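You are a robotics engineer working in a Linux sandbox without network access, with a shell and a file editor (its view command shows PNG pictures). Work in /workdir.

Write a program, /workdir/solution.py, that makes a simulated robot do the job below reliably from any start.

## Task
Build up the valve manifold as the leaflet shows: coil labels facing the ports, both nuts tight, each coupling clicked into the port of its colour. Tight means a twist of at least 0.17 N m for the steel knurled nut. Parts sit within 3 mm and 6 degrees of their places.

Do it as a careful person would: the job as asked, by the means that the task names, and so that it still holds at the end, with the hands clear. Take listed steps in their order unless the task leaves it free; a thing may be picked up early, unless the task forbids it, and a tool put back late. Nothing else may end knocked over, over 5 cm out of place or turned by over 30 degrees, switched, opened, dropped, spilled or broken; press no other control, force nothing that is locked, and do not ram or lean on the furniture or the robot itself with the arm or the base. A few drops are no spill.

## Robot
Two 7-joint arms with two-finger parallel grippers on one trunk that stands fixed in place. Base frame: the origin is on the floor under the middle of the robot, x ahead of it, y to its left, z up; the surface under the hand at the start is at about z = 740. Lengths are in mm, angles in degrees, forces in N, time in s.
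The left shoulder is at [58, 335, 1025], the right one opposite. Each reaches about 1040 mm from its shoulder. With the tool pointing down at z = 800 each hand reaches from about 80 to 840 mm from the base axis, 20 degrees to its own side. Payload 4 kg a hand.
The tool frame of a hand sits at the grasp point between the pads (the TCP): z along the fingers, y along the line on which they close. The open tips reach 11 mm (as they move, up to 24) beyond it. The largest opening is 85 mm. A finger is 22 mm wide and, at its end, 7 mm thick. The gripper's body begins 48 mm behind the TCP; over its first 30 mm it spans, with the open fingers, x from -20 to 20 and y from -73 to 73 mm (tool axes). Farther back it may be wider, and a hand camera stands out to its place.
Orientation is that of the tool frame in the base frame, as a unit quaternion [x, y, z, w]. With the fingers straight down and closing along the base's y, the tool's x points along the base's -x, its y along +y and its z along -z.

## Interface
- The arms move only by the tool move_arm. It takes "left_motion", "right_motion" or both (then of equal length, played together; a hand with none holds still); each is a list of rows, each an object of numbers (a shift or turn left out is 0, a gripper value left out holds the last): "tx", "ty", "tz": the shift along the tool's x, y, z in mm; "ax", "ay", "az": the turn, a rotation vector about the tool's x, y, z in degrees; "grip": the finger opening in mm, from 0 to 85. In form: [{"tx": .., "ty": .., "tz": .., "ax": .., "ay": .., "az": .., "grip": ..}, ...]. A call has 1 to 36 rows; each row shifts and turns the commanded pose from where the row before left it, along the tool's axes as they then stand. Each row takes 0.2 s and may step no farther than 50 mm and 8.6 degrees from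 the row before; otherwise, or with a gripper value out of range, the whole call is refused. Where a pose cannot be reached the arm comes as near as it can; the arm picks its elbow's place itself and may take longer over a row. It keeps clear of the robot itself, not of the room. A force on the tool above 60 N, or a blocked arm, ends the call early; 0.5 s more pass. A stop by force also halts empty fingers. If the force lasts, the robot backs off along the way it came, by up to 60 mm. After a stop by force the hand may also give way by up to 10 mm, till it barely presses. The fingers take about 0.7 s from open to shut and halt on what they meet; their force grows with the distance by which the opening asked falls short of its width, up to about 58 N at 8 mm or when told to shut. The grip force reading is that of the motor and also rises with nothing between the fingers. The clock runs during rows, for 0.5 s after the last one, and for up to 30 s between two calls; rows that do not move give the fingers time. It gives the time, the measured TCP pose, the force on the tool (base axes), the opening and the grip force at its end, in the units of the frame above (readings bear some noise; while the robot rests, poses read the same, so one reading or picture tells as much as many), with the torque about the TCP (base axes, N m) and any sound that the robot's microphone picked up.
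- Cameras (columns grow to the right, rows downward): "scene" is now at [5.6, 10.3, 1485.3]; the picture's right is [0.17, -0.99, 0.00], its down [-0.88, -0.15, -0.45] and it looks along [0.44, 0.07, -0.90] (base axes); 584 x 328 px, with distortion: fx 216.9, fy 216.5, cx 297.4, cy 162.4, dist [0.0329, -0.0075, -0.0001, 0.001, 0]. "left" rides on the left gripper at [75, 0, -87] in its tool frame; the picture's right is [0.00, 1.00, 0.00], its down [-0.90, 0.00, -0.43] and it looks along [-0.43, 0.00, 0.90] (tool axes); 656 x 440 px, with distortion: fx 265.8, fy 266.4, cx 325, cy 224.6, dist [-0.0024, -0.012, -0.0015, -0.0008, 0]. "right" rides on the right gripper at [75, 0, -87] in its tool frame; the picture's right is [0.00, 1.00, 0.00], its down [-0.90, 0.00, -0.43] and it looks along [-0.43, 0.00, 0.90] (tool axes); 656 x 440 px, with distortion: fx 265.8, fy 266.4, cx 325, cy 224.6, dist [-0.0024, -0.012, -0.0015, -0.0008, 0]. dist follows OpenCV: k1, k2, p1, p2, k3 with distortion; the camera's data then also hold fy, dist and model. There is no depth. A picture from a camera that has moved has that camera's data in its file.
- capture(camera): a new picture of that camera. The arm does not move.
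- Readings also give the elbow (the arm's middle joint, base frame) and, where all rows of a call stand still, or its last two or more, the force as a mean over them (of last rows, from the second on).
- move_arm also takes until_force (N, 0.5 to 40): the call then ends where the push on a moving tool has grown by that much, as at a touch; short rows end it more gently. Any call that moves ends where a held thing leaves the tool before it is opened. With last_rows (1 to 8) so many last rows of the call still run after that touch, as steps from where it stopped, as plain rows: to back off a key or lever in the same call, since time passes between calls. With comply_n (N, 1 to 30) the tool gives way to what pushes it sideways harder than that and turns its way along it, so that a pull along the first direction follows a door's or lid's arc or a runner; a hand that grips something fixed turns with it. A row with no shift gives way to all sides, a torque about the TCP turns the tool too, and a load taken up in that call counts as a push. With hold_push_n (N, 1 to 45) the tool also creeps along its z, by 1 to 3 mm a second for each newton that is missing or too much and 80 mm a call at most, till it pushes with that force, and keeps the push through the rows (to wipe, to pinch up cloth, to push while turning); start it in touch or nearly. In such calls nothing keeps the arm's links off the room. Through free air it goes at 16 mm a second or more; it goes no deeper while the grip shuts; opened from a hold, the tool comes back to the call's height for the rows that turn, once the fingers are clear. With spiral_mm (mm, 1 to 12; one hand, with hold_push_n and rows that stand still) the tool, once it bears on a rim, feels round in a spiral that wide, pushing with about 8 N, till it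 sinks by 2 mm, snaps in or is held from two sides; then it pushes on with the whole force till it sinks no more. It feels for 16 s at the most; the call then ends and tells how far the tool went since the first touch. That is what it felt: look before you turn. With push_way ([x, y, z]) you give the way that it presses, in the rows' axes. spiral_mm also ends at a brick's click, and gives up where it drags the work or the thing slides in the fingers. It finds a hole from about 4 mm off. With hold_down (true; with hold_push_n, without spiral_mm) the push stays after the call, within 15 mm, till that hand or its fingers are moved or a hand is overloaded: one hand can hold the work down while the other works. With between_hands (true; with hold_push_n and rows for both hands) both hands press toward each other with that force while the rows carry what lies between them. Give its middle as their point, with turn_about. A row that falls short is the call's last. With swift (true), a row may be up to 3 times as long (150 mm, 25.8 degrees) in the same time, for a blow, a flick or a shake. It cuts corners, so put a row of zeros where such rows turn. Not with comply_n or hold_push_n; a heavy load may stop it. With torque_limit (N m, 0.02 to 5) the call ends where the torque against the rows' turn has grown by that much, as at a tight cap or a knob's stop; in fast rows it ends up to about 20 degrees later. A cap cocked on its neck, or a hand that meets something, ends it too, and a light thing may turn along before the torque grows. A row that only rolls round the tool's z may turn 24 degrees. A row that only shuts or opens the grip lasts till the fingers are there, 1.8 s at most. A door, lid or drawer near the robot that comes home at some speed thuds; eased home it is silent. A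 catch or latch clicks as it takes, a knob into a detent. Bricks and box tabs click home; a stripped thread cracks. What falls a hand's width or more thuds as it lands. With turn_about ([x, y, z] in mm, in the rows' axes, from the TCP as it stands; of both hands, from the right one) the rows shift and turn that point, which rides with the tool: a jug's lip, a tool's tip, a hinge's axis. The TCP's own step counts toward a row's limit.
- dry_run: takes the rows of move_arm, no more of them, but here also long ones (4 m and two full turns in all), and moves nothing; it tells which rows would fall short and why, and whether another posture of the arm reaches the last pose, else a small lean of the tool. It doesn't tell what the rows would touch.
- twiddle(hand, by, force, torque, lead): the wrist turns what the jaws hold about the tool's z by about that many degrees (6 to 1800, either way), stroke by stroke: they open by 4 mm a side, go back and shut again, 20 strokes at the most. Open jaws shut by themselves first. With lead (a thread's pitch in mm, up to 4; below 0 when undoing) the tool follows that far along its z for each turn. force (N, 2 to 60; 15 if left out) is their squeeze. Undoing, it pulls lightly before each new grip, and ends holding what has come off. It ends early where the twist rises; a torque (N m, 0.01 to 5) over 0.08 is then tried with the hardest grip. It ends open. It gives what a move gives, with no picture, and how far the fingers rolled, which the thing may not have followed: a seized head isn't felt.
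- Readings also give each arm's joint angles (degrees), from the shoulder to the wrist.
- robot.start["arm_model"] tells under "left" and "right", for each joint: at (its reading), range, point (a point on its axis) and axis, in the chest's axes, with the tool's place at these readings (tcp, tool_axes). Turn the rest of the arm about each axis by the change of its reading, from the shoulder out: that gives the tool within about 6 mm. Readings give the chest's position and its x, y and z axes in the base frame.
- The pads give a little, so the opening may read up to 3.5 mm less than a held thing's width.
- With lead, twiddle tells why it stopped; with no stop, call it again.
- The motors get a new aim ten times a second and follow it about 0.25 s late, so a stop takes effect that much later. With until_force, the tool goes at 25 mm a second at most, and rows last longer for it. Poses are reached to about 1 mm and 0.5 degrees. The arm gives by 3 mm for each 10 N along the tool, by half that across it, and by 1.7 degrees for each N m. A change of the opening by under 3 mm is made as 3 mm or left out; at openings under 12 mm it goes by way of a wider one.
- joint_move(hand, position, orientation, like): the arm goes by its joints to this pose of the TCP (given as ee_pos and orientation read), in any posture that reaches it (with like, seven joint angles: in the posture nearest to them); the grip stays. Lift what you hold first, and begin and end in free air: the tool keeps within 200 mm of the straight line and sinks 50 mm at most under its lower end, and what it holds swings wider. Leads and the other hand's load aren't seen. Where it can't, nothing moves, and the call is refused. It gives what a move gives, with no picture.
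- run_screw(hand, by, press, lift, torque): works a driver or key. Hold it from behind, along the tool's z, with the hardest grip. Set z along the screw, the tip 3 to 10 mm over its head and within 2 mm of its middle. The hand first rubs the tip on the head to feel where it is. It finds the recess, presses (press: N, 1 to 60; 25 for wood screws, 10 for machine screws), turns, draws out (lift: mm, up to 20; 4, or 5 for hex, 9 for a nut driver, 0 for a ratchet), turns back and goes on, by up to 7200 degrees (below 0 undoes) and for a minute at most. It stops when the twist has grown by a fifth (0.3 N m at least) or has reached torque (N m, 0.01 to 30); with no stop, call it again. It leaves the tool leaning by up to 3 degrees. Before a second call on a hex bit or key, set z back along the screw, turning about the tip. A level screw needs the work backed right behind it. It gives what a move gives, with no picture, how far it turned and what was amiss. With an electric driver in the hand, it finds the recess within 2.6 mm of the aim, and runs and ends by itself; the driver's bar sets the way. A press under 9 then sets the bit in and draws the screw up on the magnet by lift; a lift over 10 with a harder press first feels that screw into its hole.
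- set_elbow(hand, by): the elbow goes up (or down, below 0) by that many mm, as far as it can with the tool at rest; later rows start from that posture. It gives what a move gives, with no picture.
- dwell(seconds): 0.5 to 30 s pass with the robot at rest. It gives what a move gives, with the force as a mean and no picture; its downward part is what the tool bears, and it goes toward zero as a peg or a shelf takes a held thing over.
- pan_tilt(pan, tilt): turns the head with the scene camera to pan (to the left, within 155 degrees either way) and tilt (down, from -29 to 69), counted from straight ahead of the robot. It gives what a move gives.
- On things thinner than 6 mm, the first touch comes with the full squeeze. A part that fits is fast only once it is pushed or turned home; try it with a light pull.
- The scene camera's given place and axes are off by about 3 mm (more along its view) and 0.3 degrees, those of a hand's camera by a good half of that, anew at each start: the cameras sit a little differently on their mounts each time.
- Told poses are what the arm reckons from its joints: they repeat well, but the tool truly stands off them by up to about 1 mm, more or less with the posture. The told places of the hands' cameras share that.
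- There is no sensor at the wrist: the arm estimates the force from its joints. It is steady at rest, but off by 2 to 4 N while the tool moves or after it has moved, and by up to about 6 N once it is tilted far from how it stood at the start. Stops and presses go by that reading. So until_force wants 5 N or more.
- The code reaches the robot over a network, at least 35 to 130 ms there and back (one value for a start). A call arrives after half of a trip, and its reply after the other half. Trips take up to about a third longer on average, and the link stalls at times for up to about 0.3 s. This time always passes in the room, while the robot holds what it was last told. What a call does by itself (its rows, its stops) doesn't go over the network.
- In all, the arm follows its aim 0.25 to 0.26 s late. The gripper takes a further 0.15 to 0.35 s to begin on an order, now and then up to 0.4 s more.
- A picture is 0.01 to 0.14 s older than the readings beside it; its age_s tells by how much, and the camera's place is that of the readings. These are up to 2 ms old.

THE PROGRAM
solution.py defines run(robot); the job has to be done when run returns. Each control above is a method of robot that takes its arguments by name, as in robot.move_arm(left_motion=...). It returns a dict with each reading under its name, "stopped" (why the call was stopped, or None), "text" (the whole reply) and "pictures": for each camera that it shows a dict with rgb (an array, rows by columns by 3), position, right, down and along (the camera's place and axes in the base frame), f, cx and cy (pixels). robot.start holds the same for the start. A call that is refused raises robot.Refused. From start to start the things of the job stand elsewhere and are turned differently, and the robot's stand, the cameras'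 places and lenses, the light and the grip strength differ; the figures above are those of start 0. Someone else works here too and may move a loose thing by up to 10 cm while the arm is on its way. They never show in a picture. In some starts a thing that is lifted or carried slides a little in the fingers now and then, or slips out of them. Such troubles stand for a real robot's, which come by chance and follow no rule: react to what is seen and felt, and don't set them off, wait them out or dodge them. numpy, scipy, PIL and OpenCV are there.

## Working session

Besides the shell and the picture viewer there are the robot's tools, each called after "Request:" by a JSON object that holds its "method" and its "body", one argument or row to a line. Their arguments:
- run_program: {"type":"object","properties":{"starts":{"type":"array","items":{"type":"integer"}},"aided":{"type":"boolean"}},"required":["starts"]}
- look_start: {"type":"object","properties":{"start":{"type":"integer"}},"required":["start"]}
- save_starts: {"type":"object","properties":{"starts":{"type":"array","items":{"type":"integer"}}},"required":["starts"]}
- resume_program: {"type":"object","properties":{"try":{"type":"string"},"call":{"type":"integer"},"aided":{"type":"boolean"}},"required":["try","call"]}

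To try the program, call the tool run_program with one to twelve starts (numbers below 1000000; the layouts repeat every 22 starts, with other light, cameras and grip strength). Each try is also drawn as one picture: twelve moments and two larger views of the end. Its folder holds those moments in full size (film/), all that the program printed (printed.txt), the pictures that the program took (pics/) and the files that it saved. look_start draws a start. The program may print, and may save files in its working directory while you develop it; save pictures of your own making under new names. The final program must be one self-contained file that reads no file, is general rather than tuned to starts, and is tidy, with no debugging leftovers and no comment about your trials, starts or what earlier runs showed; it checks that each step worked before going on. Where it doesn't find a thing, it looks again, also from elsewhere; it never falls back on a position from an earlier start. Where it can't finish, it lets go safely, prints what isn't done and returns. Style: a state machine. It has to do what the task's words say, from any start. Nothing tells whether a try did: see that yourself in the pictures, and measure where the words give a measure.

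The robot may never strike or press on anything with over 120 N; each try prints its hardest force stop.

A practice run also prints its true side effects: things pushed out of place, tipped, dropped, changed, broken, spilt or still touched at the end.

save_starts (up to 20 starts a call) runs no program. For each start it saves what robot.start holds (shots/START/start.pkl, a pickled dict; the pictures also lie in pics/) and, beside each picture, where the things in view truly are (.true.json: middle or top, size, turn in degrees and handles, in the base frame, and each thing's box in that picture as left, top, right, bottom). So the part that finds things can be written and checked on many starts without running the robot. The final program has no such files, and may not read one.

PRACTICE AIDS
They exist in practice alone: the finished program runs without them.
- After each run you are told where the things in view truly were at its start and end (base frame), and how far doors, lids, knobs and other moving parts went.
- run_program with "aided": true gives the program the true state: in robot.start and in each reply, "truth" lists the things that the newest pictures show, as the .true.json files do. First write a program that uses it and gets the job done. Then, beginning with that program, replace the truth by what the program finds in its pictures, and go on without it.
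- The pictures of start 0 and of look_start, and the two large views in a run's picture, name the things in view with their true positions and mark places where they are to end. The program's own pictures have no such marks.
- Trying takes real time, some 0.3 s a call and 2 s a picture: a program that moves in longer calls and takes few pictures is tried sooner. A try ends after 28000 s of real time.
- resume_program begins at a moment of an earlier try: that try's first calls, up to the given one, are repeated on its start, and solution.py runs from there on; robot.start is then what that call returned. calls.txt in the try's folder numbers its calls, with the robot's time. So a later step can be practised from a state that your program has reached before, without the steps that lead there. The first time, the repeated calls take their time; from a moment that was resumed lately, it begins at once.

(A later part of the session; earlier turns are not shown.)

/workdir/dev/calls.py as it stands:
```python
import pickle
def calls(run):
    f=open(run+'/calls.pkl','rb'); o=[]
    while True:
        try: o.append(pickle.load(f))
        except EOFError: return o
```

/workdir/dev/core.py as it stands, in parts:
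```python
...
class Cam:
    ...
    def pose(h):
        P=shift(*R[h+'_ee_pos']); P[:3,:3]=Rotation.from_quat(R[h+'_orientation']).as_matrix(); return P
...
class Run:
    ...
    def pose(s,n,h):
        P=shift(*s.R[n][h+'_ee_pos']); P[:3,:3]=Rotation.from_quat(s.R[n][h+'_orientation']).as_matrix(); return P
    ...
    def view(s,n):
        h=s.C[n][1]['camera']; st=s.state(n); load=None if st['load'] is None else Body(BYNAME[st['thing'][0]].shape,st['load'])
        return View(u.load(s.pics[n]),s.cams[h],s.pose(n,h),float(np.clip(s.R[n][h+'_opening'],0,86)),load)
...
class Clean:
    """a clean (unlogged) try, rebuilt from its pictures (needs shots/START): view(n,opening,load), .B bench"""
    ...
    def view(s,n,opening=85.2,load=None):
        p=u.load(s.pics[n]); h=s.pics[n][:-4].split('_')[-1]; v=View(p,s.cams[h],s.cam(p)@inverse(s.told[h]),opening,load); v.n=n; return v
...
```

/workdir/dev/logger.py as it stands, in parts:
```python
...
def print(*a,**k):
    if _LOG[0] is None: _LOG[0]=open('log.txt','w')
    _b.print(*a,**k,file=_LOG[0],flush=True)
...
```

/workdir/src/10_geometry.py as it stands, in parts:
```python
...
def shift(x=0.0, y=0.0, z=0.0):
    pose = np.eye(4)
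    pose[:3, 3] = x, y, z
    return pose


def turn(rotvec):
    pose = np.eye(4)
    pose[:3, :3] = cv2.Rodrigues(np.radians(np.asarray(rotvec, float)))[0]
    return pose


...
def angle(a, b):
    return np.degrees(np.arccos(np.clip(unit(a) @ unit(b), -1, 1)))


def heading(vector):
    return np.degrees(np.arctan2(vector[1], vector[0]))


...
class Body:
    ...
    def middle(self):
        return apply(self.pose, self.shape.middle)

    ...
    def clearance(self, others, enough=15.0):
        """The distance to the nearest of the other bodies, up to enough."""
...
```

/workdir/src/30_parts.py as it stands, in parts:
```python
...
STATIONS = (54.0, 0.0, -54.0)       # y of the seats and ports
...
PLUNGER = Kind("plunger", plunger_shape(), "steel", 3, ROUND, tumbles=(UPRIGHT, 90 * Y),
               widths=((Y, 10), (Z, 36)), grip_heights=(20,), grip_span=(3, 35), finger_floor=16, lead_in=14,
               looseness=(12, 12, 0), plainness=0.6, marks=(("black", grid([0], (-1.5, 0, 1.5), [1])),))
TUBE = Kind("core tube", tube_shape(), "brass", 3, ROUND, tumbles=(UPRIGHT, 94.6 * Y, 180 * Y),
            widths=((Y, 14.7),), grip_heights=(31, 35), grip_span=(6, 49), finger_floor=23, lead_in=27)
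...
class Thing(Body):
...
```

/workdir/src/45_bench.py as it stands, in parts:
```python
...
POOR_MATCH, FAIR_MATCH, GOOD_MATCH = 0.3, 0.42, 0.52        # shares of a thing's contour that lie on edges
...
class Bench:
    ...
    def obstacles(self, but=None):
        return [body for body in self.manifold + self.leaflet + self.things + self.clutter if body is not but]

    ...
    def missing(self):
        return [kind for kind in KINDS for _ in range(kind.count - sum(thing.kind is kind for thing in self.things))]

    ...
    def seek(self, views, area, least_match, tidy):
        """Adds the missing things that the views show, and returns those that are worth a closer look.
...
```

```bash
cd /workdir && cat src/60_plan.py; cat dev/core.py; cat dev/logger.py
```

```text
# ---------------------------------------------------------------- choosing grasps

HOVER = 60.0                        # how far above a grasp the hand arrives and leaves


@dataclass(eq=False)
class Grasp:
    hold: np.ndarray                # the tool's pose in the part's frame
    width: float
    cost: float = 0.0
    skewed: bool = False            # the pads meet the part at a slant, so it may tip in them
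    play: float = 8.0               # the least by which the fingers open wider than the part

    @cached_property
    def tips(self):
        return self.hold @ shift(z=tip_reach(self.width))


@dataclass(eq=False)
class Reach:
    """A way for an arm to have a part in its grasp at some place."""
    cost: float
    arm: Arm
    grasp: Grasp
    tool: np.ndarray
    joints: np.ndarray
    opening: float


@dataclass(eq=False)
class Transfer:
    cost: float
    thing: Thing
    pick: Reach
    put: Reach
    home: bool                      # to its place on the manifold, or else to a free spot on the bench


def cheapest(options):
    return min(filter(None, options), key=lambda option: option.cost, default=None)


def is_handy(grasp, pose):
    """Whether a part in this pose is gripped level, by a hand that leans no more than the pose allows."""
    axes = (pose @ grasp.hold)[2]
    if grasp.skewed:
        return pose[2, 2] > 0.9
    return abs(axes[1]) < 0.1 and -axes[2] > np.cos(np.radians(62 if abs(pose[2, 2]) > 0.9 else 50))


def suits(grasp, kind, rest):
    """Whether a part that rests in this way can be so gripped, with the camera off the bench."""
    poses = (rest @ turn(spin * Z) for spin in kind.spins)
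    return any(is_handy(grasp, pose) and apply(pose @ grasp.hold, CAMERA_CORNER)[2] > 9.5 for pose in poses)


def grasp_from_above(tip_height, width, play=8.0):
    return Grasp(shift(z=tip_height + tip_reach(width)) @ DOWN, width, play=play)


SQUARING_GRASPS = {PLUNGER: grasp_from_above(22, 10), COIL: grasp_from_above(30, 36, play=16)}
NUT_GRASP = grasp_from_above(6, 23.2)
BARB_GRASP = grasp_from_above(35.5, 7.7)


def level_grasp(kind, closing, approach, width, point, shy):
    """The grasp at a point of a part, as deep as the surfaces that it will rest on allow; None if the pads barely bear on it.

    A shy grasp keeps the camera off them as well, even where that is on the lower side."""
    tips = shift(*point)
    tips[:3, :3] = np.c_[np.cross(closing, approach), closing, approach]
    camera = [CAMERA_CORNER - tip_reach(width) * Z]
    floors = [(np.eye(4), (PAD_CORNERS, kind.finger_floor)), *product(kind.rests, [(PAD_CORNERS, 1)] + [(camera, 10)] * shy)]
    depths = [(apply(rest @ tips, corners)[:, 2].min() - floor) / -(rest @ tips)[2, 2]
              for rest, (corners, floor) in floors if is_handy(Grasp(tips, width), rest)]
    tips = tips @ shift(z=min(depths + [10]))
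    x, _, z = apply(inverse(tips), between(*grid([point[0]], [0], kind.grip_span), 0.5)).T
    bearing = 0.5 * (np.minimum(PAD_HALF_WIDTH - np.abs(x), -z) > (3 if closing[2] else 1.5)).sum()
    if not depths or bearing < 3:
        return None
    return Grasp(tips @ shift(z=-tip_reach(width)), width, max(0, 6 - bearing) + shy)


@lru_cache(maxsize=None)
def grasps(kind):
    """All ways to hold a part."""
    found = []
    choices = (False, True), enumerate(kind.widths), kind.grip_offsets, (1, -1), ROUND
    for shy, (rank, (axis, width)), offset, side, pitch in product(*choices):
        approach = apply(turn(pitch * axis), X if axis[2] else -Z)
        grasp = cheapest(level_grasp(kind, side * axis, approach, width, (offset, 0, height), shy)
                         for height in ([width / 2] if axis[2] else kind.grip_heights))
        twins = np.array([turn(spin * Z) @ grasp.hold for spin in kind.spins if grasp])
        if grasp and not any(np.abs(twins - other.hold).max((1, 2)).min() < 0.01 for other in found):
            grasp.cost += 2 * rank + (offset / 25) ** 2
            found.append(grasp)
            if rank == pitch == 0:
                found += [skewed_grasp(kind, grasp, sign * skew) for skew in kind.skews for sign in (-1, 1)]
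    return found


def skewed_grasp(kind, grasp, skew):
    """A grasp from above, with the hand leaning along the line on which the fingers close.

    On a flat part the lower finger skims the bench, or the upper one would find no hold."""
    slant, top = np.sin(np.radians(abs(skew))), 2 * kind.shape.extent[2]
    height = max(top / 2 - 2, slant * ((grasp.width + grasp.play) / 2 + 7) - 1)
    width = grasp.width * np.sqrt(1 - slant ** 2) + 2 * slant * (top - height)
    hold = shift(z=height - grasp.hold[2, 3]) @ grasp.hold @ turn(skew * X) @ shift(z=-tip_reach(width))
    return Grasp(hold, width, grasp.cost + 2 + abs(skew) / 8, True)


def girth(shape, tips, half_width, inset):
    """How far a shape reaches toward either pad, within so far of their middle line and at least so far in from their tips."""
    points = grid(np.linspace(-half_width, half_width, 7), np.arange(-30, 30, 0.2), np.linspace(-24, -inset, 15))
    points = points[(np.abs(apply(tips, points) - shape.middle) < shape.extent + 1).all(1)]
    inside = points[shape.distance(apply(tips, points)) < 0.4, 1]
    return np.array([-inside.min(initial=0), inside.max(initial=0)])


def square_stances(thing):
    """For each usual grasp of a thing as it lies, the steepest pose of the finger tips and its cost."""
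    for grasp in grasps(thing.kind):
        poses = [turn(spin * Z) @ grasp.tips for spin in thing.kind.spins if is_handy(grasp, thing.pose @ turn(spin * Z))]
        if poses and not grasp.skewed:
            yield min(poses, key=lambda tips: (thing.pose @ tips)[2, 2]), grasp.cost


def turned_stances(thing):
    """Poses of the finger tips from straight above, all ways round, to take a thing by its ends or corners; and their cost."""
    for spin in ROUND:
        yield inverse(thing.pose) @ tool_pose((*thing.middle[:2], thing.lowest + 1), 0 * Z, spin), 4


def pinches(thing, stances):
    """Grasps near the stances, with the fingers barely open, by which a thing can be fetched out of a tight spot."""
    shape, up = thing.shape, thing.pose[2, :3]
    for (stance, cost), side, rise in product(stances, np.linspace(-1, 1, 11), (0, 4.5, 9)):
        tips = shift(*side * shape.reach * np.cross(stance[:3, 1], up) + rise * up) @ stance
        inner, outer = girth(shape, tips, 6, 4), girth(shape, tips, PAD_HALF_WIDTH + 1, 0)
        if (inner > np.maximum(2.5, outer - 0.45)).all():
            hold = tips @ shift(y=(outer[1] - outer[0]) / 2, z=-tip_reach(outer.sum()))
            yield Grasp(hold, outer.sum(), cost + 4 + 4 * side ** 2 + rise / 8 + 3 * (outer - inner).sum(), play=4)


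class Planner:
    """Finds how to bring a part to its place: at once, by way of a free spot, or after clearing a neighbour away."""

    DETOUR = 4.0                    # the cost of putting a part down on the way
    AMPLE = 16.0                    # room for the hand beyond which more is no better

    def __init__(self, arms, bench):
        self.arms, self.bench = arms, bench
        self.failures = []          # picks with which something went wrong; others are tried first

    def room(self, tool, opening, obstacles):
        """How far the hand stays from each obstacle, and its housing from the bench."""
        hand = Body(gripper_shape(round(opening)), tool)
        housing = apply(tool, hand.shape.skin[hand.shape.skin[:, 2] < -60])[:, 2].min() - self.bench.height - 8
        return np.array([min(housing, self.AMPLE)] + [hand.clearance([body], self.AMPLE) for body in obstacles])

    def reach(self, arm, grasp, kind, pose, obstacles, like=None):
        """The arm's best way to this grasp of a part at the pose, or None; like is a posture to keep near."""
        options, best, floor = [], None, Body(kind.shape, pose).lowest
        for spun in (pose @ turn(spin * Z) for spin in kind.spins):
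            if not is_handy(grasp, spun) or apply(spun @ grasp.tips, PAD_CORNERS)[:, 2].min() < floor:
                continue
            tool = spun @ grasp.hold
            strain, joints = arm.kinematics.posture(tool)
            if strain < MOST_STRAIN:
                strain = max(strain, arm.kinematics.posture(shift(z=HOVER) @ tool)[0])
            if strain < MOST_STRAIN:
                change = norm(joints - (arm.joints if like is None else like))
                cost = strain + change / 500 + (angle(tool[:3, 2], -Z) / 27) ** 2 + grasp.cost
                cost += sum(other.arm is arm and norm(other.grasp.hold - grasp.hold) < 1 for other in self.failures)
                options.append((cost, tool, joints))
        for cost, tool, joints in sorted(options, key=lambda option: option[0]):
            if best and cost > best.cost - 0.1:
                break
            room = self.room(tool, grasp.width + grasp.play, obstacles)
            if room.min() > (grasp.play - 2) / 4 and arm.kinematics.raised(joints, tool, HOVER) is not None:
                opening = grasp.width + grasp.play + (0 if grasp.skewed else max(0, room.min() - 4))
                crowding = 8 * ((1 - room / self.AMPLE) ** 3).sum()
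                best = cheapest([best, Reach(cost + crowding, arm, grasp, tool, joints, opening)])
        return best

    def reaches(self, choice, kind, pose, obstacles):
        """The arms' ways to each grasp of the choice, the best first."""
        found = (self.reach(arm, grasp, kind, pose, obstacles) for arm, grasp in product(self.arms, choice))
        return sorted(filter(None, found), key=lambda reach: reach.cost)

    def picks(self, thing, obstacles=None):
        choice, setting = grasps(thing.kind), (thing.kind, thing.pose, obstacles or self.bench.obstacles(but=thing))
        if thing.kind is PLUNGER and thing.pose[2, 2] < -0.9:           # on its head it is gripped as if it stood upright
            choice = [replace(grasp, hold=PLUNGER.tumbled(180 * Y) @ grasp.hold) for grasp in choice]
        return (self.reaches(choice, *setting) or self.reaches(pinches(thing, square_stances(thing)), *setting)
                or self.reaches(pinches(thing, turned_stances(thing)), *setting))

    def transfer(self, thing, pick, pose, home):
        put = self.reach(pick.arm, pick.grasp, thing.kind, pose, self.bench.obstacles(but=thing), pick.joints)
        return put and Transfer(pick.cost + put.cost + self.DETOUR * (not home), thing, pick, put, home)

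    def free_spots(self, obstacles, count=5):
        """Places on the bench with room round them, near both arms and off the way in to the ports."""
        spots = grid(np.arange(max(360, self.bench.area[0][0] + 100), 640, 15), np.arange(-450, 260, 15), [self.bench.height])
        room = np.min([body.distance(spots + 3 * Z) - 60 * (body.shape is BLOCK) for body in obstacles], 0)
        far = np.max([norm((spots - arm.kinematics.shoulder)[:, :2], axis=1) for arm in self.arms], 0)
        merit = np.minimum(room, 90) - np.clip(0.3 * (far - 560), 0, 45)
        for _ in range(count):
            spot = spots[merit.argmax()]
            merit[norm(spots - spot, axis=1) < 70] = -np.inf
            yield spot

    def stopovers(self, thing, picks, rest):
        """Ways to put a thing down on a free spot, each with the pose in which it will rest."""
        kind, obstacles = thing.kind, self.bench.obstacles(but=thing)
        picks = [pick for pick in picks if suits(pick.grasp, kind, rest)][:3]
        for spot, spin in product(self.free_spots(obstacles), range(0, kind.period(rest), 30)):
            pose = shift(*spot) @ turn(spin * Z) @ rest
            if picks and Thing(kind, pose).clearance(obstacles, 20) >= 20:
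                leg = cheapest(self.transfer(thing, pick, pose, False) for pick in picks)
                if leg:
                    yield leg, pose

    def relay(self, thing, picks, puts):
        """The best first leg of a way by a free spot, from where the thing can be fitted or else be turned further upright."""
        kind, obstacles, best = thing.kind, self.bench.obstacles(but=thing), None
        for rank, rest in enumerate(kind.rests):
            sequels = [(put.cost, put.arm, put.grasp, put.joints) for put in puts if suits(put.grasp, kind, rest)][:3]
            sequels += [(30 * rank, arm, grasp, None) for arm, grasp in product(self.arms, grasps(kind))
                        if any(suits(grasp, kind, better) for better in kind.rests[:rank]) and suits(grasp, kind, rest)]
            for (leg, pose), (cost, arm, grasp, like) in product(self.stopovers(thing, picks, rest), sequels):
                cost += leg.cost + rank * self.DETOUR
                if not best or cost < best.cost:
                    pick = self.reach(arm, grasp, kind, pose, obstacles, like)
                    best = cheapest([best, pick and replace(leg, cost=cost + pick.cost)])
        return best

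    def set_aside(self, thing, picks=None):
        """A way to put a thing on a free spot, resting as it did."""
        rest = thing.kind.rests[thing.kind.rank(thing.pose)]
        return cheapest(leg for leg, _ in self.stopovers(thing, picks or self.picks(thing), rest))

    def hemmed_in(self, part, loose, taken):
        """The loose things that will be hard to get at once this part is on the manifold."""
        fixed = [body for body in self.bench.obstacles() if body not in loose]
        for thing in loose:
            if thing is not taken and thing.clearance([part], 90) < 90:
                now, then = (min((pick.cost for pick in self.picks(thing, bodies)), default=np.inf)
                             for bodies in (fixed, fixed + [part]))
                if then > max(now + 1.5, self.DETOUR):
                    yield thing

    def way_home(self, things, place):
        """The best first move toward the place, of any of these like things."""
        kind, picks = things[0].kind, {thing: self.picks(thing) for thing in things}
        true_grasps = [grasp for grasp in grasps(kind) if not grasp.skewed]
        puts = self.reaches(true_grasps, kind, place, [body for body in self.bench.obstacles() if body not in things])
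        best = cheapest(self.transfer(thing, pick, place, True) for thing in things for pick in picks[thing]
                        if any((put.arm, put.grasp) == (pick.arm, pick.grasp) for put in puts))
        if puts and (not best or best.cost > puts[0].cost + self.DETOUR + 1):
            best = cheapest([best] + [self.relay(thing, picks[thing], puts) for thing in things])
        return best

    def next_transfer(self, kind, place):
        """What to move next so that a part of this kind gets to the place, or None. What is loose on the block goes first."""
        loose, part = self.bench.loose(), Thing(kind, place)
        strays = [thing for thing in loose if thing.middle[2] > self.bench.height + BLOCK_HEIGHT + 1]
        things = [thing for thing in strays or loose if thing.kind is kind]
        best = self.way_home(things, place) if things else cheapest(map(self.set_aside, strays))
        if best:
            first = self.hemmed_in(part, loose, best.thing) if best.home else ()
        else:
            nearness = {thing: thing.clearance([other for other in things + strays + [part] if other is not thing], 70)
                        for thing in loose if things or strays}
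            first = sorted((thing for thing in nearness if nearness[thing] < 70), key=nearness.get)
        return next(filter(None, map(self.set_aside, first)), best)


import os
os.environ['OMP_NUM_THREADS']=os.environ['OPENBLAS_NUM_THREADS']='1'
import glob,os,sys,re,json
sys.path.insert(0,'/workdir/dev')
for _f in sorted(glob.glob('/workdir/src/*.py')): exec(compile(open(_f).read(),_f,'exec'))
import u
cv2.setNumThreads(1)
class Cam:
    def __init__(s): s.pose=MOUNT.copy()
def old_views(run):
    lines=open(f'{run}/printed.txt').read().split('\n')
    pics=[p for p in sorted(glob.glob(f'{run}/pics/*.png')) if not os.path.basename(p).startswith('000')]
    cams={'left':Cam(),'right':Cam()}; out={}; k=0
    for i,l in enumerate(lines):
        if l.startswith('  snap'):
            m=re.search(r' (left|right) pos=(\[.*?\]) q=(\[.*?\]).* open=([-0-9.]*)',lines[i-1]); T=shift(*eval(m[2])); T[:3,:3]=Rotation.from_quat(eval(m[3])).as_matrix()
            v=View(u.load(pics[k]),cams[m[1]],T,float(m[4])); v.d=u.load(pics[k]); out[os.path.basename(pics[k])[:-4]]=v; k+=1
    return out,cams
def draw(v,bodies,sc=3,crop=True,others=(),pad=14,gamma=1):
    px=np.concatenate([v.contour(b,others)[1] for b in bodies]+[np.zeros(0)]); px=np.c_[px.real,px.imag]; v.size=np.array(v.rgb.shape[1::-1])
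    lo=np.zeros(2,int);hi=v.size
    if crop and len(px): lo=np.maximum(0,px.min(0)-pad).astype(int); hi=np.minimum(v.size,px.max(0)+pad).astype(int)
    if sc>20: sc=sc/max(hi-lo)
    im=cv2.resize(v.rgb[lo[1]:hi[1],lo[0]:hi[0],::-1],None,fx=sc,fy=sc,interpolation=cv2.INTER_CUBIC)
    im=(255*(im/255.)**gamma).astype(np.uint8)
    for p in px: cv2.circle(im,tuple(np.round(((p-lo+.5)*sc-.5)*16).astype(int).tolist()),14 if sc>1.5 else 6,(255,0,255),-1,cv2.LINE_AA,4)
    return im
def dimfit(model,x0,views,sig,reaches=(6,4,3,2,2),verbose=True):
    """model(x)->(list of bodies, list of camera poses). Correspondences by re-projection of nearest contour point."""
    from scipy.spatial import cKDTree
    x=np.array(x0,float); sig=np.array(sig,float); x0=x.copy()
    def pts(b,v,pose):
        eye=apply(inverse(b.pose),pose[:3,3]); s=b.shape
        axis,r=s.barrels[:,:3],s.barrels[:,3:]; tw=(eye-axis)*(1,1,0); near=r/norm(tw,axis=1,keepdims=True); side=np.cross(Z,unit(tw))*r*np.sqrt(np.maximum(0,1-near**2)); mid=axis+unit(tw)*r*near
        return np.vstack([s.lines[:,0],mid+side,mid-side])
    for reach in reaches:
        B,P=model(x); obs=[]
        for k,v in enumerate(views):
            v.camera=Cam(); v.camera.pose=inverse(v.tool)@P[k]
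            for j,b in enumerate(B):
                loc,px,n=v.contour(b,[o for o in B if o is not b])
                if len(px)<3: continue
                d,w=v.nearest_edges(px,n,reach); obs.append((k,j,cKDTree(pts(b,v,P[k])).query(loc)[1],px,n,d,w,loc))
        def f(x):
            B,P=model(x); o=[]
            for k,j,i,px,n,d,w,loc in obs:
                q=pts(B[j],views[k],P[k]); i=cKDTree(q).query(loc)[1]
                o.append(((views[k].project(apply(B[j].pose,q[i]),P[k])-px)*n).sum(1))
            return np.concatenate(o)
        d=np.concatenate([o[5] for o in obs]);w=np.concatenate([o[6] for o in obs])
        J=np.stack([f(x+1e-3*e)/1e-3 for e in np.eye(len(x))],1); J[np.abs(J)>50]=0; s=np.zeros(len(x))
        for it in range(8):
            r=d-J@s; ww=w/(1+(r/max(.4,reach/2/(1+it)))**2)**2
            H=J.T@(J*ww[:,None])+np.diag(1/sig**2); s=np.linalg.solve(H,J.T@(ww*d)-(x-x0)/sig**2)
        x+=s
        if verbose: print(reach,len(d),'mad',np.median(np.abs(r[w>.5])).round(3))
    B,P=model(x)
    for k,v in enumerate(views): v.camera.pose=inverse(v.tool)@P[k]
    return x,np.sqrt(np.diag(np.linalg.inv(H)))
np.set_printoptions(precision=2,suppress=True,linewidth=170)
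from calls import calls
import pickle,time
def load_run(run,upto=10**9):
    """views (with .truth, .n), cams, truth things merged over the captures"""
    c=calls(run); pics=sorted([p for p in glob.glob(f'{run}/pics/*.png') if '/000_' not in p],key=lambda p:int(p.split('/')[-1].split('_')[0]))
    R=dict(c[0][2]); cams={}; views=[]; T={}
    def pose(h):
        P=shift(*R[h+'_ee_pos']); P[:3,:3]=Rotation.from_quat(R[h+'_orientation']).as_matrix(); return P
    for h in ('left','right'):
        cams[h]=Cam(); cams[h].name=h
        if os.path.exists(f'{run}/pics/000_{h}.json'):
            p=json.load(open(f'{run}/pics/000_{h}.json')); C=shift(*p['position']); C[:3,:3]=Rotation.from_matrix(np.array([p['right'],p['down'],p['along']]).T).as_matrix(); cams[h].pose=inverse(pose(h))@C
    for n,(name,k,r) in enumerate(c[:upto+1]):
        R.update(r)
        if name=='capture':
            h=k['camera']; v=View(u.load(pics[len(views)]),cams[h],pose(h),R[h+'_opening']); v.truth=r.get('truth') or []; v.n=n; views.append(v)
            for t in v.truth: T[t['name'],round(t['centre'][0]/1),round(t['centre'][1]/1)]=t
    out=[]
    for t in T.values():
        if not any(o['name']==t['name'] and norm(np.subtract(o['centre'],t['centre']))<6 for o in out): out.append(t)
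    return views,cams,out
TRUE_KINDS={'valve plunger':PLUNGER,'brass core tube':TUBE,'black solenoid coil':COIL,'red clamp bar':BAR,'steel knurled nut':NUT,'valve parts holder':HOLDER,**{k.colour+' outlet coupling':k for k in COUPLINGS}}
def true_things(T):
    out=[]
    for t in T:
        k=TRUE_KINDS.get(t['name'])
        if k is None: continue
        c=t['centre']
        if t['tilt']>45: P=shift(c[0],c[1],740)@turn((t['yaw']+180)*Z)@[r for r in k.rests if abs(r[2,2])<.5][0]
        else: P=shift(c[0],c[1],t['foot_top_z'][0])@turn(t['yaw']*Z)@shift(0,-6.5*(k is COIL))
        out.append(Thing(k,P))
    return out
def true_leaflet(T):
    t=[t for t in T if 'leaflet' in t['name']][0]
    return shift(*t['centre'][:2],740)@turn((t['yaw']+90)*Z)@shift(-96)
RUNS=(0,2,3,5,7,9,10,11,12,18,20,21)
def cached(runs=RUNS):
    for run,m,mp,lp in pickle.load(open('/workdir/dev/cache.pkl','rb')):
        if run not in runs: continue
        V,c,T=load_run(f'runs/014_start{run}')
        for h in c: c[h].pose=m[h]
        B=Bench(); B.rejected=[]; B.manifold=[Body(BLOCK,mp)]+[Body(STUD,mp@shift(y=y)) for y in STUDS]; B.leaflet=[Body(LEAFLET,lp)]; B.height=mp[2,3]-30; B.wall=mp[1,3]+700; B.ports=dict(blue=54.,red=0.,green=-54.)
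        th=true_things(T)
        for t in th: t.pose=shift(z=B.height-740)@t.pose
        yield run,V,B,th
def states(run):
    f=open(run+'/states.pkl','rb'); o=[]
    while True:
        try: o.append(pickle.load(f))
        except (EOFError,pickle.UnpicklingError): return o
BYNAME={k.name:k for k in KINDS}
class Run:
    """a logged job run: .S states, .C calls, view(n), bench(state), truth(n)"""
    def __init__(s,run):
        s.run=run if '/' in run else 'runs/'+run; s.C=calls(s.run); s.S=states(s.run)
        pics=sorted([p for p in glob.glob(f'{s.run}/pics/*.png') if '/000_' not in p],key=lambda p:int(p.split('/')[-1].split('_')[0]))
        s.caps=[n for n,c in enumerate(s.C) if c[0]=='capture']; s.pics=dict(zip(s.caps,pics))
        s.cams={h:Body(None,p) for h,p in s.S[-1]['cams'].items()}; s.R=[]; R={}
        for c in s.C: R={**R,**c[2]}; s.R.append(R)
    def pose(s,n,h):
        P=shift(*s.R[n][h+'_ee_pos']); P[:3,:3]=Rotation.from_quat(s.R[n][h+'_orientation']).as_matrix(); return P
    def state(s,n): return [x for x in s.S if x['n']<n][-1]
    def view(s,n):
        h=s.C[n][1]['camera']; st=s.state(n); load=None if st['load'] is None else Body(BYNAME[st['thing'][0]].shape,st['load'])
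        return View(u.load(s.pics[n]),s.cams[h],s.pose(n,h),float(np.clip(s.R[n][h+'_opening'],0,86)),load)
    def bench(s,st):
        B=Bench(); B.manifold=[Body(sh,p) for sh,p in zip((BLOCK,STUD,STUD),st['block'])]; B.leaflet=[Body(LEAFLET,p) for p in st['leaflet']]; M=st['block'][0]; B.height=M[2,3]-30; B.wall=M[1,3]+700; B.ports=st['ports']; B.area=M[:2, 3] + (-380, -520), M[:2, 3] + (260, 540)
        for k,p,f in st['things']: t=Thing(BYNAME[k],p); t.fitted=f; B.things.append(t)
        return B
    def truth(s,n,kind,near):
        T=[t for t in s.C[n][2].get('truth') or [] if TRUE_KINDS.get(t['name']) is kind]
        return min(T,key=lambda t:norm(np.subtract(t['centre'],near)),default=None)
class Clean:
    """a clean (unlogged) try, rebuilt from its pictures (needs shots/START): view(n,opening,load), .B bench"""
    def __init__(s,run):
        s.run='runs/'+run; st=pickle.load(open(f"shots/{run.split('start')[1]}/start.pkl",'rb')); s.start=st
        s.pics={int(os.path.basename(p).split('_')[0]):p for p in glob.glob(s.run+'/pics/*.png') if '/000_' not in p}
        s.told={}; s.cams={h:Body(None,MOUNT) for h in('left','right')}
        for h in s.cams:
            P=shift(*st[h+'_ee_pos']); P[:3,:3]=Rotation.from_quat(st[h+'_orientation']).as_matrix(); s.told[h]=inverse(P)@s.cam(st['pictures'][h])
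        cache=f'dev/clean_{run}.pkl'; s.B=B=Bench()
        if not os.path.exists(cache):
            V=[s.view(n) for n in sorted(s.pics)[:24]]
            for c in s.cams.values(): calibrate(c,[v for v in V if v.camera is c][:6],85.2)
            B.find_manifold(V[:18]); B.find_leaflet(V); pickle.dump(({h:c.pose for h,c in s.cams.items()},B.manifold[0].pose,B.leaflet[0].pose,B.ports),open(cache,'wb'))
        cams,M,L,B.ports=pickle.load(open(cache,'rb'))
        for h in cams: s.cams[h].pose=cams[h]
        B.manifold=[Body(BLOCK,M)]+[Body(STUD,M@shift(y=y)) for y in STUDS]; B.leaflet=[Body(LEAFLET,L)]; B.height=M[2,3]-30; B.wall=M[1,3]+700; B.area=M[:2,3]+(-380,-520),M[:2,3]+(260,540)
    def cam(s,p):
        C=shift(*p['position']); C[:3,:3]=Rotation.from_matrix(np.array([p['right'],p['down'],p['along']]).T).as_matrix(); return C
    def view(s,n,opening=85.2,load=None):
        p=u.load(s.pics[n]); h=s.pics[n][:-4].split('_')[-1]; v=View(p,s.cams[h],s.cam(p)@inverse(s.told[h]),opening,load); v.n=n; return v
    def stack(s,nuts=()):
        M=s.B.manifold[0].pose
        T=[Thing(k,M@shift(0,y,z)@turn(-90*Z)) for k,z in((PLUNGER,-14),(TUBE,-5),(COIL,0)) for y in STATIONS]+[Thing(BAR,M@shift(z=36)@turn(90*Z))]+[Thing(NUT,M@shift(0,y,48)) for y in nuts]
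        for t in T: t.fitted=True
        s.B.things+=T

DEV_ARM_MODEL={'left': {'at': [-19.38, 23.06, -46.13, 81.33, 16.56, 82.55, 153.42], 'range': [[-175.0, 175.0], [-126.0, 126.0], [-175.0, 175.0], [2.0, 145.0], [-175.0, 175.0], [-117.0, 117.0], [-175.0, 175.0]], 'point': [[60.0, 330.0, -128.4], [58.2, 335.1, 0.0], [133.8, 368.4, 193.6], [209.0, 390.2, 388.9], [391.3, 292.1, 363.7], [485.2, 245.0, 350.0], [485.1, 244.9, 182.5]], 'axis': [[0.0, 0.0, -1.0], [-0.3318, 0.9434, 0.0], [0.3695, 0.1299, 0.9201], [0.3959, 0.8738, -0.2824], [0.8868, -0.4436, -0.1296], [0.4474, 0.8943, 0.0002], [0.0001, 0.0002, -1.0]], 'slides': [False, False, False, False, False, False, False], 'tcp': [485.1, 244.9, 40.5], 'tool_axes': [[-1.0, 0.0, -0.0001], [0.0, 1.0, 0.0002], [0.0001, 0.0002, -1.0]]}, 'right': {'at': [-10.83, 28.76, -45.94, 77.39, 20.41, 82.23, 145.76], 'range': [[-175.0, 175.0], [-126.0, 126.0], [-175.0, 175.0], [2.0, 145.0], [-175.0, 175.0], [-117.0, 117.0], [-175.0, 175.0]], 'point': [[60.0, -330.0, -128.4], [59.0, -335.3, 0.0], [157.2, -360.6, 184.4], [253.5, -374.5, 371.1], [421.2, -253.2, 345.1], [507.9, -194.0, 330.8], [507.8, -193.8, 163.3]], 'axis': [[0.0, 0.0, 1.0], [0.1879, 0.9822, 0.0], [-0.4726, 0.0904, -0.8766], [-0.4881, 0.8014, 0.3458], [-0.8193, -0.5573, 0.1352], [-0.5624, 0.8269, 0.0002], [0.0001, -0.0002, 1.0]], 'slides': [False, False, False, False, False, False, False], 'tcp': [507.7, -193.8, 21.3], 'tool_axes': [[-1.0, 0.0004, 0.0001], [0.0004, 1.0, 0.0002], [-0.0001, 0.0002, -1.0]]}}


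# ---- development logging
import pickle as _pickle, time as _time
import builtins as _b
_LOG=[None]
def print(*a,**k):
    if _LOG[0] is None: _LOG[0]=open('log.txt','w')
    _b.print(*a,**k,file=_LOG[0],flush=True)
class Logged:
    def __init__(s,robot):
        s._r=robot; s.start={"arm_model":DEV_ARM_MODEL,**robot.start}; s.truth=robot.start.get("truth"); s.Refused=robot.Refused; s.n=0; s.f=open('calls.pkl','wb'); s.npic=0
        _pickle.dump(('start',{},{k:v for k,v in robot.start.items() if k!='pictures'}),s.f)
    def __getattr__(s,name):
        def call(**k):
            t=_time.time(); L=getattr(s._r,name)(**k); s.n+=1
            _pickle.dump((name,k,{a:b for a,b in L.items() if a!='pictures'}),s.f); s.f.flush()
            if L.get('truth'): s.truth=L['truth']
            if name=='capture': print(f'   #{s.n} capture {k["camera"]} pic{s.npic}'); s.npic+=1; return L
            h=k.get('hand') or ('left' if 'left_motion' in k else 'right')
            extra=[l for l in L['text'].split('\n') if not l.startswith(('time','left_','right_','chest','head pan','left joints allow','right joints allow'))]
            opts={a:(len(b) if 'motion' in a else np.round(b,2).tolist()) for a,b in k.items() if a!='hand'}
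            if h+'_ee_pos' in L:
                R=Rotation.from_quat(L[h+'_orientation']).as_matrix()
                print(f"   #{s.n} t={L['time']} {'' if name=='move_arm' else name} {h[0]} {str(opts).replace(chr(39),'').replace(h+'_motion: ','')} p={L[h+'_ee_pos']} yaw={heading(R[:,1])-90:.1f} tilt={angle(R[:,2],-Z):.1f} F={L[h+'_contact_force']} T={L[h+'_ft_torque']} o={L[h+'_opening']} g={L[h+'_gripper_force']} j={[round(j) for j in L[h+'_joint angles']]} rt={_time.time()-t:.1f}".replace(', ',','),*extra)
            else: print(f'   #{s.n} {name}',*extra)
            return L
        return call
```

```bash
cd /workdir && sed -n 195,236p runs/059_start707/calls.txt | cut -c1-170; cat runs/059_start707/printed.txt | head -30; ls runs/059_start707/pics | grep png | awk 'NR>=55 && NR<=100' | tr '\n' ' '
```

```text
195 373.8 s move_arm
196 373.9 s capture
197 382.9 s move_arm
198 383.0 s capture
199 385.3 s move_arm
200 385.4 s capture
201 387.4 s move_arm
202 387.5 s capture
203 389.0 s move_arm
204 390.8 s move_arm
205 393.2 s move_arm
206 393.3 s capture
207 395.1 s move_arm
208 396.1 s move_arm
209 398.3 s move_arm
210 399.1 s move_arm
211 400.4 s move_arm
212 402.2 s move_arm
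213 402.2 s capture
214 415.0 s move_arm
215 415.1 s capture
216 416.9 s move_arm
217 417.0 s capture
218 418.8 s move_arm
219 418.9 s capture
220 420.8 s move_arm
221 420.9 s capture
222 422.7 s move_arm
223 422.8 s capture
224 431.4 s move_arm
225 435.4 s move_arm
226 435.6 s capture
227 437.4 s move_arm
228 437.5 s capture
229 439.6 s move_arm
230 439.6 s capture
231 441.5 s move_arm
232 441.6 s capture
233 443.4 s move_arm
234 443.6 s capture
235 446.4 s move_arm
236 446.5 s capture
Hitch: the right hand was stopped: stopped in row 5 (right hand): the held thing left the tool; the commanded pose is now the measured one
Hitch: no core tube is found within reach
Hitch: joint_move was refused: it found no way there; nothing moved
Hitch: no core tube is found within reach
Hitch: no core tube is found within reach
Hitch: no core tube is found within reach
Hitch: no core tube is found within reach
Hitch: no core tube is found within reach
Hitch: no core tube is found within reach
Hitch: no core tube is found within reach
Hitch: no core tube is found within reach
Hitch: no core tube is found within reach
Not done: fit core tube
Not done: fit coil
Not done: fit coil
Not done: fit coil
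Not done: fit clamp bar
Not done: square up coil
Not done: square up coil
Not done: square up coil
Not done: fit nut
Not done: run down nut
Not done: fit nut
Not done: tighten nut
Not done: tighten nut
Not done: tighten nut
Not done: fit green coupling
Not done: click in green coupling
Not done: fit red coupling
Not done: click in red coupling
1039_right.png 1041_right.png 1043_right.png 1045_right.png 1047_right.png 1049_right.png 104_right.png 1051_right.png 1054_right.png 1056_right.png 1060_right.png 1062_right.png 1064_right.png 1066_right.png 1068_right.png 106_right.png 1070_right.png 1072_right.png 1075_left.png 1077_left.png 1079_left.png 1081_left.png 1083_left.png 1085_left.png 1087_left.png 1091_left.png 1093_left.png 1095_left.png 1097_left.png 1099_left.png 109_right.png 1101_left.png 1103_left.png 1105_left.png 1111_right.png 1113_right.png 1115_right.png 1119_right.png 111_right.png 1121_right.png 1123_right.png 1125_right.png 1129_right.png 1131_right.png 1133_right.png 1135_right.png 
```

```bash
cd /workdir && cat > dev/t_707.py <<'E'
from core import *
import time
R=Clean('059_start707'); B=R.B
B.seek([R.view(n) for n in sorted(R.pics)[:24]],B.area,FAIR_MATCH,True)
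M=B.manifold[0].pose
B.things=[t for t in B.things if t.kind not in (PLUNGER,TUBE)]
T=[Thing(PLUNGER,M@shift(0,y,-14)@turn(-90*Z)) for y in STATIONS]+[Thing(TUBE,M@shift(0,y,-5)@turn(-90*Z)) for y in STATIONS[:2]]
for t in T: t.fitted=True
B.things+=T
def show(t): return f"{t.kind.name} {t.middle.round(1)} tilt {angle(t.pose[:3,2],Z):.0f} head {heading(t.pose[:3,2]):.0f} low {t.lowest-B.height:.1f} clr {t.clearance(B.obstacles(but=t)):.1f} match {t.match:.2f}"
if __name__=='__main__':
    print(STATIONS,[k.name for k in B.missing()])
    for t in B.things: print(show(t))
E
cat > dev/st_707.py <<'E'
from t_707 import *
L=lambda p:np.round(p,6).tolist()
print('DEV_RESUME=',dict(block=[L(b.pose) for b in B.manifold],leaflet=[L(b.pose) for b in B.leaflet],ports=B.ports,things=[(t.kind.name,L(t.pose),t.fitted) for t in B.things],cams={h:L(c.pose) for h,c in R.cams.items()},aims=None,done=[True]*9,proud=[0]*5,gone=[('core tube',L(shift(539,-88,760)))]))
E
timeout 500 python3 dev/t_707.py
```

```text
(54.0, 0.0, -54.0) ['core tube']
parts holder [610.9 194.  749.8] tilt 0 head 0 low 0.0 clr 0.7 match 0.87
clamp bar [695.8 -30.3 746.8] tilt 0 head 0 low 0.0 clr 15.0 match 0.90
coil [ 707.9 -405.1  758.8] tilt 0 head 0 low 0.0 clr 15.0 match 0.95
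coil [ 496.2 -431.9  758.8] tilt 0 head 0 low 0.0 clr 15.0 match 0.94
coil [ 453.5 -141.8  758.8] tilt 0 head 0 low 0.0 clr 15.0 match 0.94
green coupling [483.8 282.8 748.6] tilt 90 head -61 low 0.0 clr 15.0 match 0.50
red coupling [616.4 106.8 748.6] tilt 90 head 175 low 0.0 clr 0.7 match 0.53
blue coupling [458.4 165.4 748.6] tilt 90 head -155 low 0.0 clr 15.0 match 0.59
nut [ 556.1 -410.9  749.3] tilt 0 head 0 low 0.0 clr 15.0 match 0.78
nut [ 686.8 -237.4  749.3] tilt 0 head 0 low 0.0 clr 15.0 match 0.75
plunger [617.6 -56.2 774.8] tilt 0 head 0 low 16.0 clr -14.0 match 0.00
plunger [ 617.7 -110.2  774.8] tilt 0 head 0 low 16.0 clr -14.0 match 0.00
plunger [ 617.7 -164.2  774.8] tilt 0 head 0 low 16.0 clr -14.0 match 0.00
core tube [617.6 -56.2 790.8] tilt 0 head 0 low 25.0 clr -5.0 match 0.00
core tube [ 617.7 -110.2  790.8] tilt 0 head 0 low 25.0 clr -5.0 match 0.00
```

```bash
cd /workdir && (cat src/*.py dev/logger.py; echo "DEV_STOP='coil'; DEV_SKIP_NUTS=0; DEV_DROP=0"; python3 dev/st_707.py; cat dev/x4.py) > /tmp/sol707.py && python3 -c "compile(open('/tmp/sol707.py').read(),'x','exec')" && cp /tmp/sol707.py solution.py
```

```text
(no output)
```

Request:
{"method": "resume_program", "body": {
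  "try": "059_start707",
  "call": 213,
  "aided": true
}}

```text
start 707: the program ran to its end; ended at 533 s after 73 calls; force stops 0; side effects: none; picture: runs/061_start707/film.png
truly, at the start (base frame, mm): valve plunger middle [390.0, 43.0, 758.0], turned 82.0 degrees; brass core tube middle [774.0, -102.0, 765.0], turned 8.0 degrees; black solenoid coil middle [453.0, -142.0, 758.0], turned -19.0 degrees; valve plunger middle [605.0, 247.0, 763.0], turned 125.0 degrees; brass core tube middle [485.0, 27.0, 765.0], turned 54.0 degrees; black solenoid coil middle [707.0, -404.0, 758.0], turned -169.0 degrees; valve plunger middle [541.0, 66.0, 758.0], turned 47.0 degrees; brass core tube middle [528.0, -50.0, 765.0], turned 111.0 degrees; black solenoid coil middle [495.0, -431.0, 758.0], turned -158.0 degrees; red clamp bar middle [695.0, -30.0, 746.0], turned 101.0 degrees; blue outlet coupling middle [459.0, 166.0, 748.0], turned 27.0 degrees; red outlet coupling middle [616.0, 107.0, 748.0], turned 86.0 degrees; green outlet coupling middle [484.0, 284.0, 748.0], turned 119.0 degrees; steel knurled nut middle [555.0, -410.0, 748.0], turned 170.0 degrees; steel knurled nut middle [686.0, -237.0, 748.0], turned 40.0 degrees; valve parts holder middle [612.0, 195.0, 749.0], turned -108.0 degrees
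truly, at the end (base frame, mm): brass core tube middle [617.0, -110.0, 790.0], turned 23.0 degrees; black solenoid coil middle [360.0, 22.0, 758.0], turned 0.0 degrees; brass core tube middle [616.0, -57.0, 790.0], turned -7.0 degrees; black solenoid coil middle [707.0, -404.0, 758.0], turned -169.0 degrees; brass core tube middle [617.0, -165.0, 790.0], turned 90.0 degrees; black solenoid coil middle [495.0, -431.0, 758.0], turned -158.0 degrees; red clamp bar middle [695.0, -30.0, 746.0], turned 101.0 degrees; blue outlet coupling middle [459.0, 166.0, 748.0], turned 27.0 degrees; red outlet coupling middle [616.0, 107.0, 748.0], turned 86.0 degrees; green outlet coupling middle [484.0, 284.0, 748.0], turned 119.0 degrees; steel knurled nut middle [555.0, -410.0, 748.0], turned 170.0 degrees; steel knurled nut middle [686.0, -237.0, 748.0], turned 40.0 degrees; manifold leaflet middle [907.0, -124.0, 873.0], turned -89.0 degrees; valve parts holder middle [611.0, 195.0, 749.0], turned -108.0 degrees
tasks left 20 hitches 0
```

```bash
cd /workdir && cp solution_clean_059.py solution.py; grep -v '^   #' runs/061_start707/log.txt | cut -c1-200 | head -70
```

```text
== search fit core tube
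 review gone: coil[453.4,-141.6,758.8]/0:0.00 | ok:
 seek 5 2s missing ['coil', 'core tube'] doubts coil[361.5,22.8,758.8]/0:0.81 coil[361.5,22.8,758.8]/180:0.80 core tube[539.5,-87.6,749.9]/95:0.63 | last core tube[617.6,-56.2,790.8]/0:0.00 core tube[
 seek 4 5s missing ['core tube'] doubts | last core tube[617.7,-110.2,790.8]/0:0.00 coil[360.8,22.6,758.8]/180:0.95
 seek 4 1s missing [] doubts | last coil[360.8,22.6,758.8]/180:0.95 core tube[538.6,-87.4,749.9]/95:0.66
== search fit core tube
== choose fit core tube
 plan 9s core tube[538.6,-87.4,749.9]/95:0.66 home=False  right w52 lean 0/0 cost 11.7,9.6 to [407.3,-79.9,762.2]
== identify fit core tube
 orient 4 core tube[538.6,-87.6,749.8]/95:0.75 ev 1.02 
== choose fit core tube
 plan 8s core tube[538.6,-87.6,749.8]/95:0.75 home=False  right w52 lean 0/0 cost 11.6,9.6 to [407.3,-80.0,762.2]
== approach fit core tube
 review gone: | ok: core:0.75
 pinpoint core tube[538.3,-87.4,749.8]/95:0.61 moved [-0.2,0.2,0.0]
 lower short 0.7 lat [-0.1,0.5]
 pinpoint core tube[538.3,-87.4,749.9]/95:0.66 moved [-0.0,0.0,0.1]
 lower short -0.2 lat [-0.2,-0.2]
 pinpoint core tube[538.3,-87.4,749.8]/95:0.61 moved [-0.0,0.0,-0.1]
== grasp fit core tube
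== carry fit core tube
 review gone: | ok: coil:0.95
== put_down fit core tube
 lower short 7.6 lat [-0.0,0.6]
 review gone: | ok: coil:0.95 core:0.72
== choose fit core tube
 plan 4s core tube[404.7,-75.2,749.9]/95:0.72 home=True  left w15 lean 50/45 cost 3.6,4.6 to [599.8,-164.2,814.8]
== approach fit core tube
 review gone: | ok: coil:0.95 core:0.66
 pinpoint core tube[404.6,-75.4,749.9]/95:0.66 moved [0.0,0.0,-0.0]
 lower short 0.2 lat [0.6,-0.2]
 pinpoint core tube[404.7,-75.5,749.9]/95:0.73 moved [0.1,-0.1,-0.0]
 lower short 0.3 lat [0.1,0.1]
 pinpoint core tube[404.7,-75.5,749.7]/95:0.75 moved [0.0,0.0,-0.2]
== grasp fit core tube
== carry fit core tube
 review gone: | ok: nut:0.78
 as_seen [616.1,-164.0,765.5] [-1.6,0.2,-0.4]
== insert fit core tube
 lower short 7.7 lat [0.7,-0.7]
== verify fit core tube
 as_seen [616.2,-164.0,765.9] [-1.5,0.1,0.0]
 SITS True 1 core tube 0.66 [0.4,-0.1,-0.3] [0.1,0.1,0.0]
== choose fit coil
```

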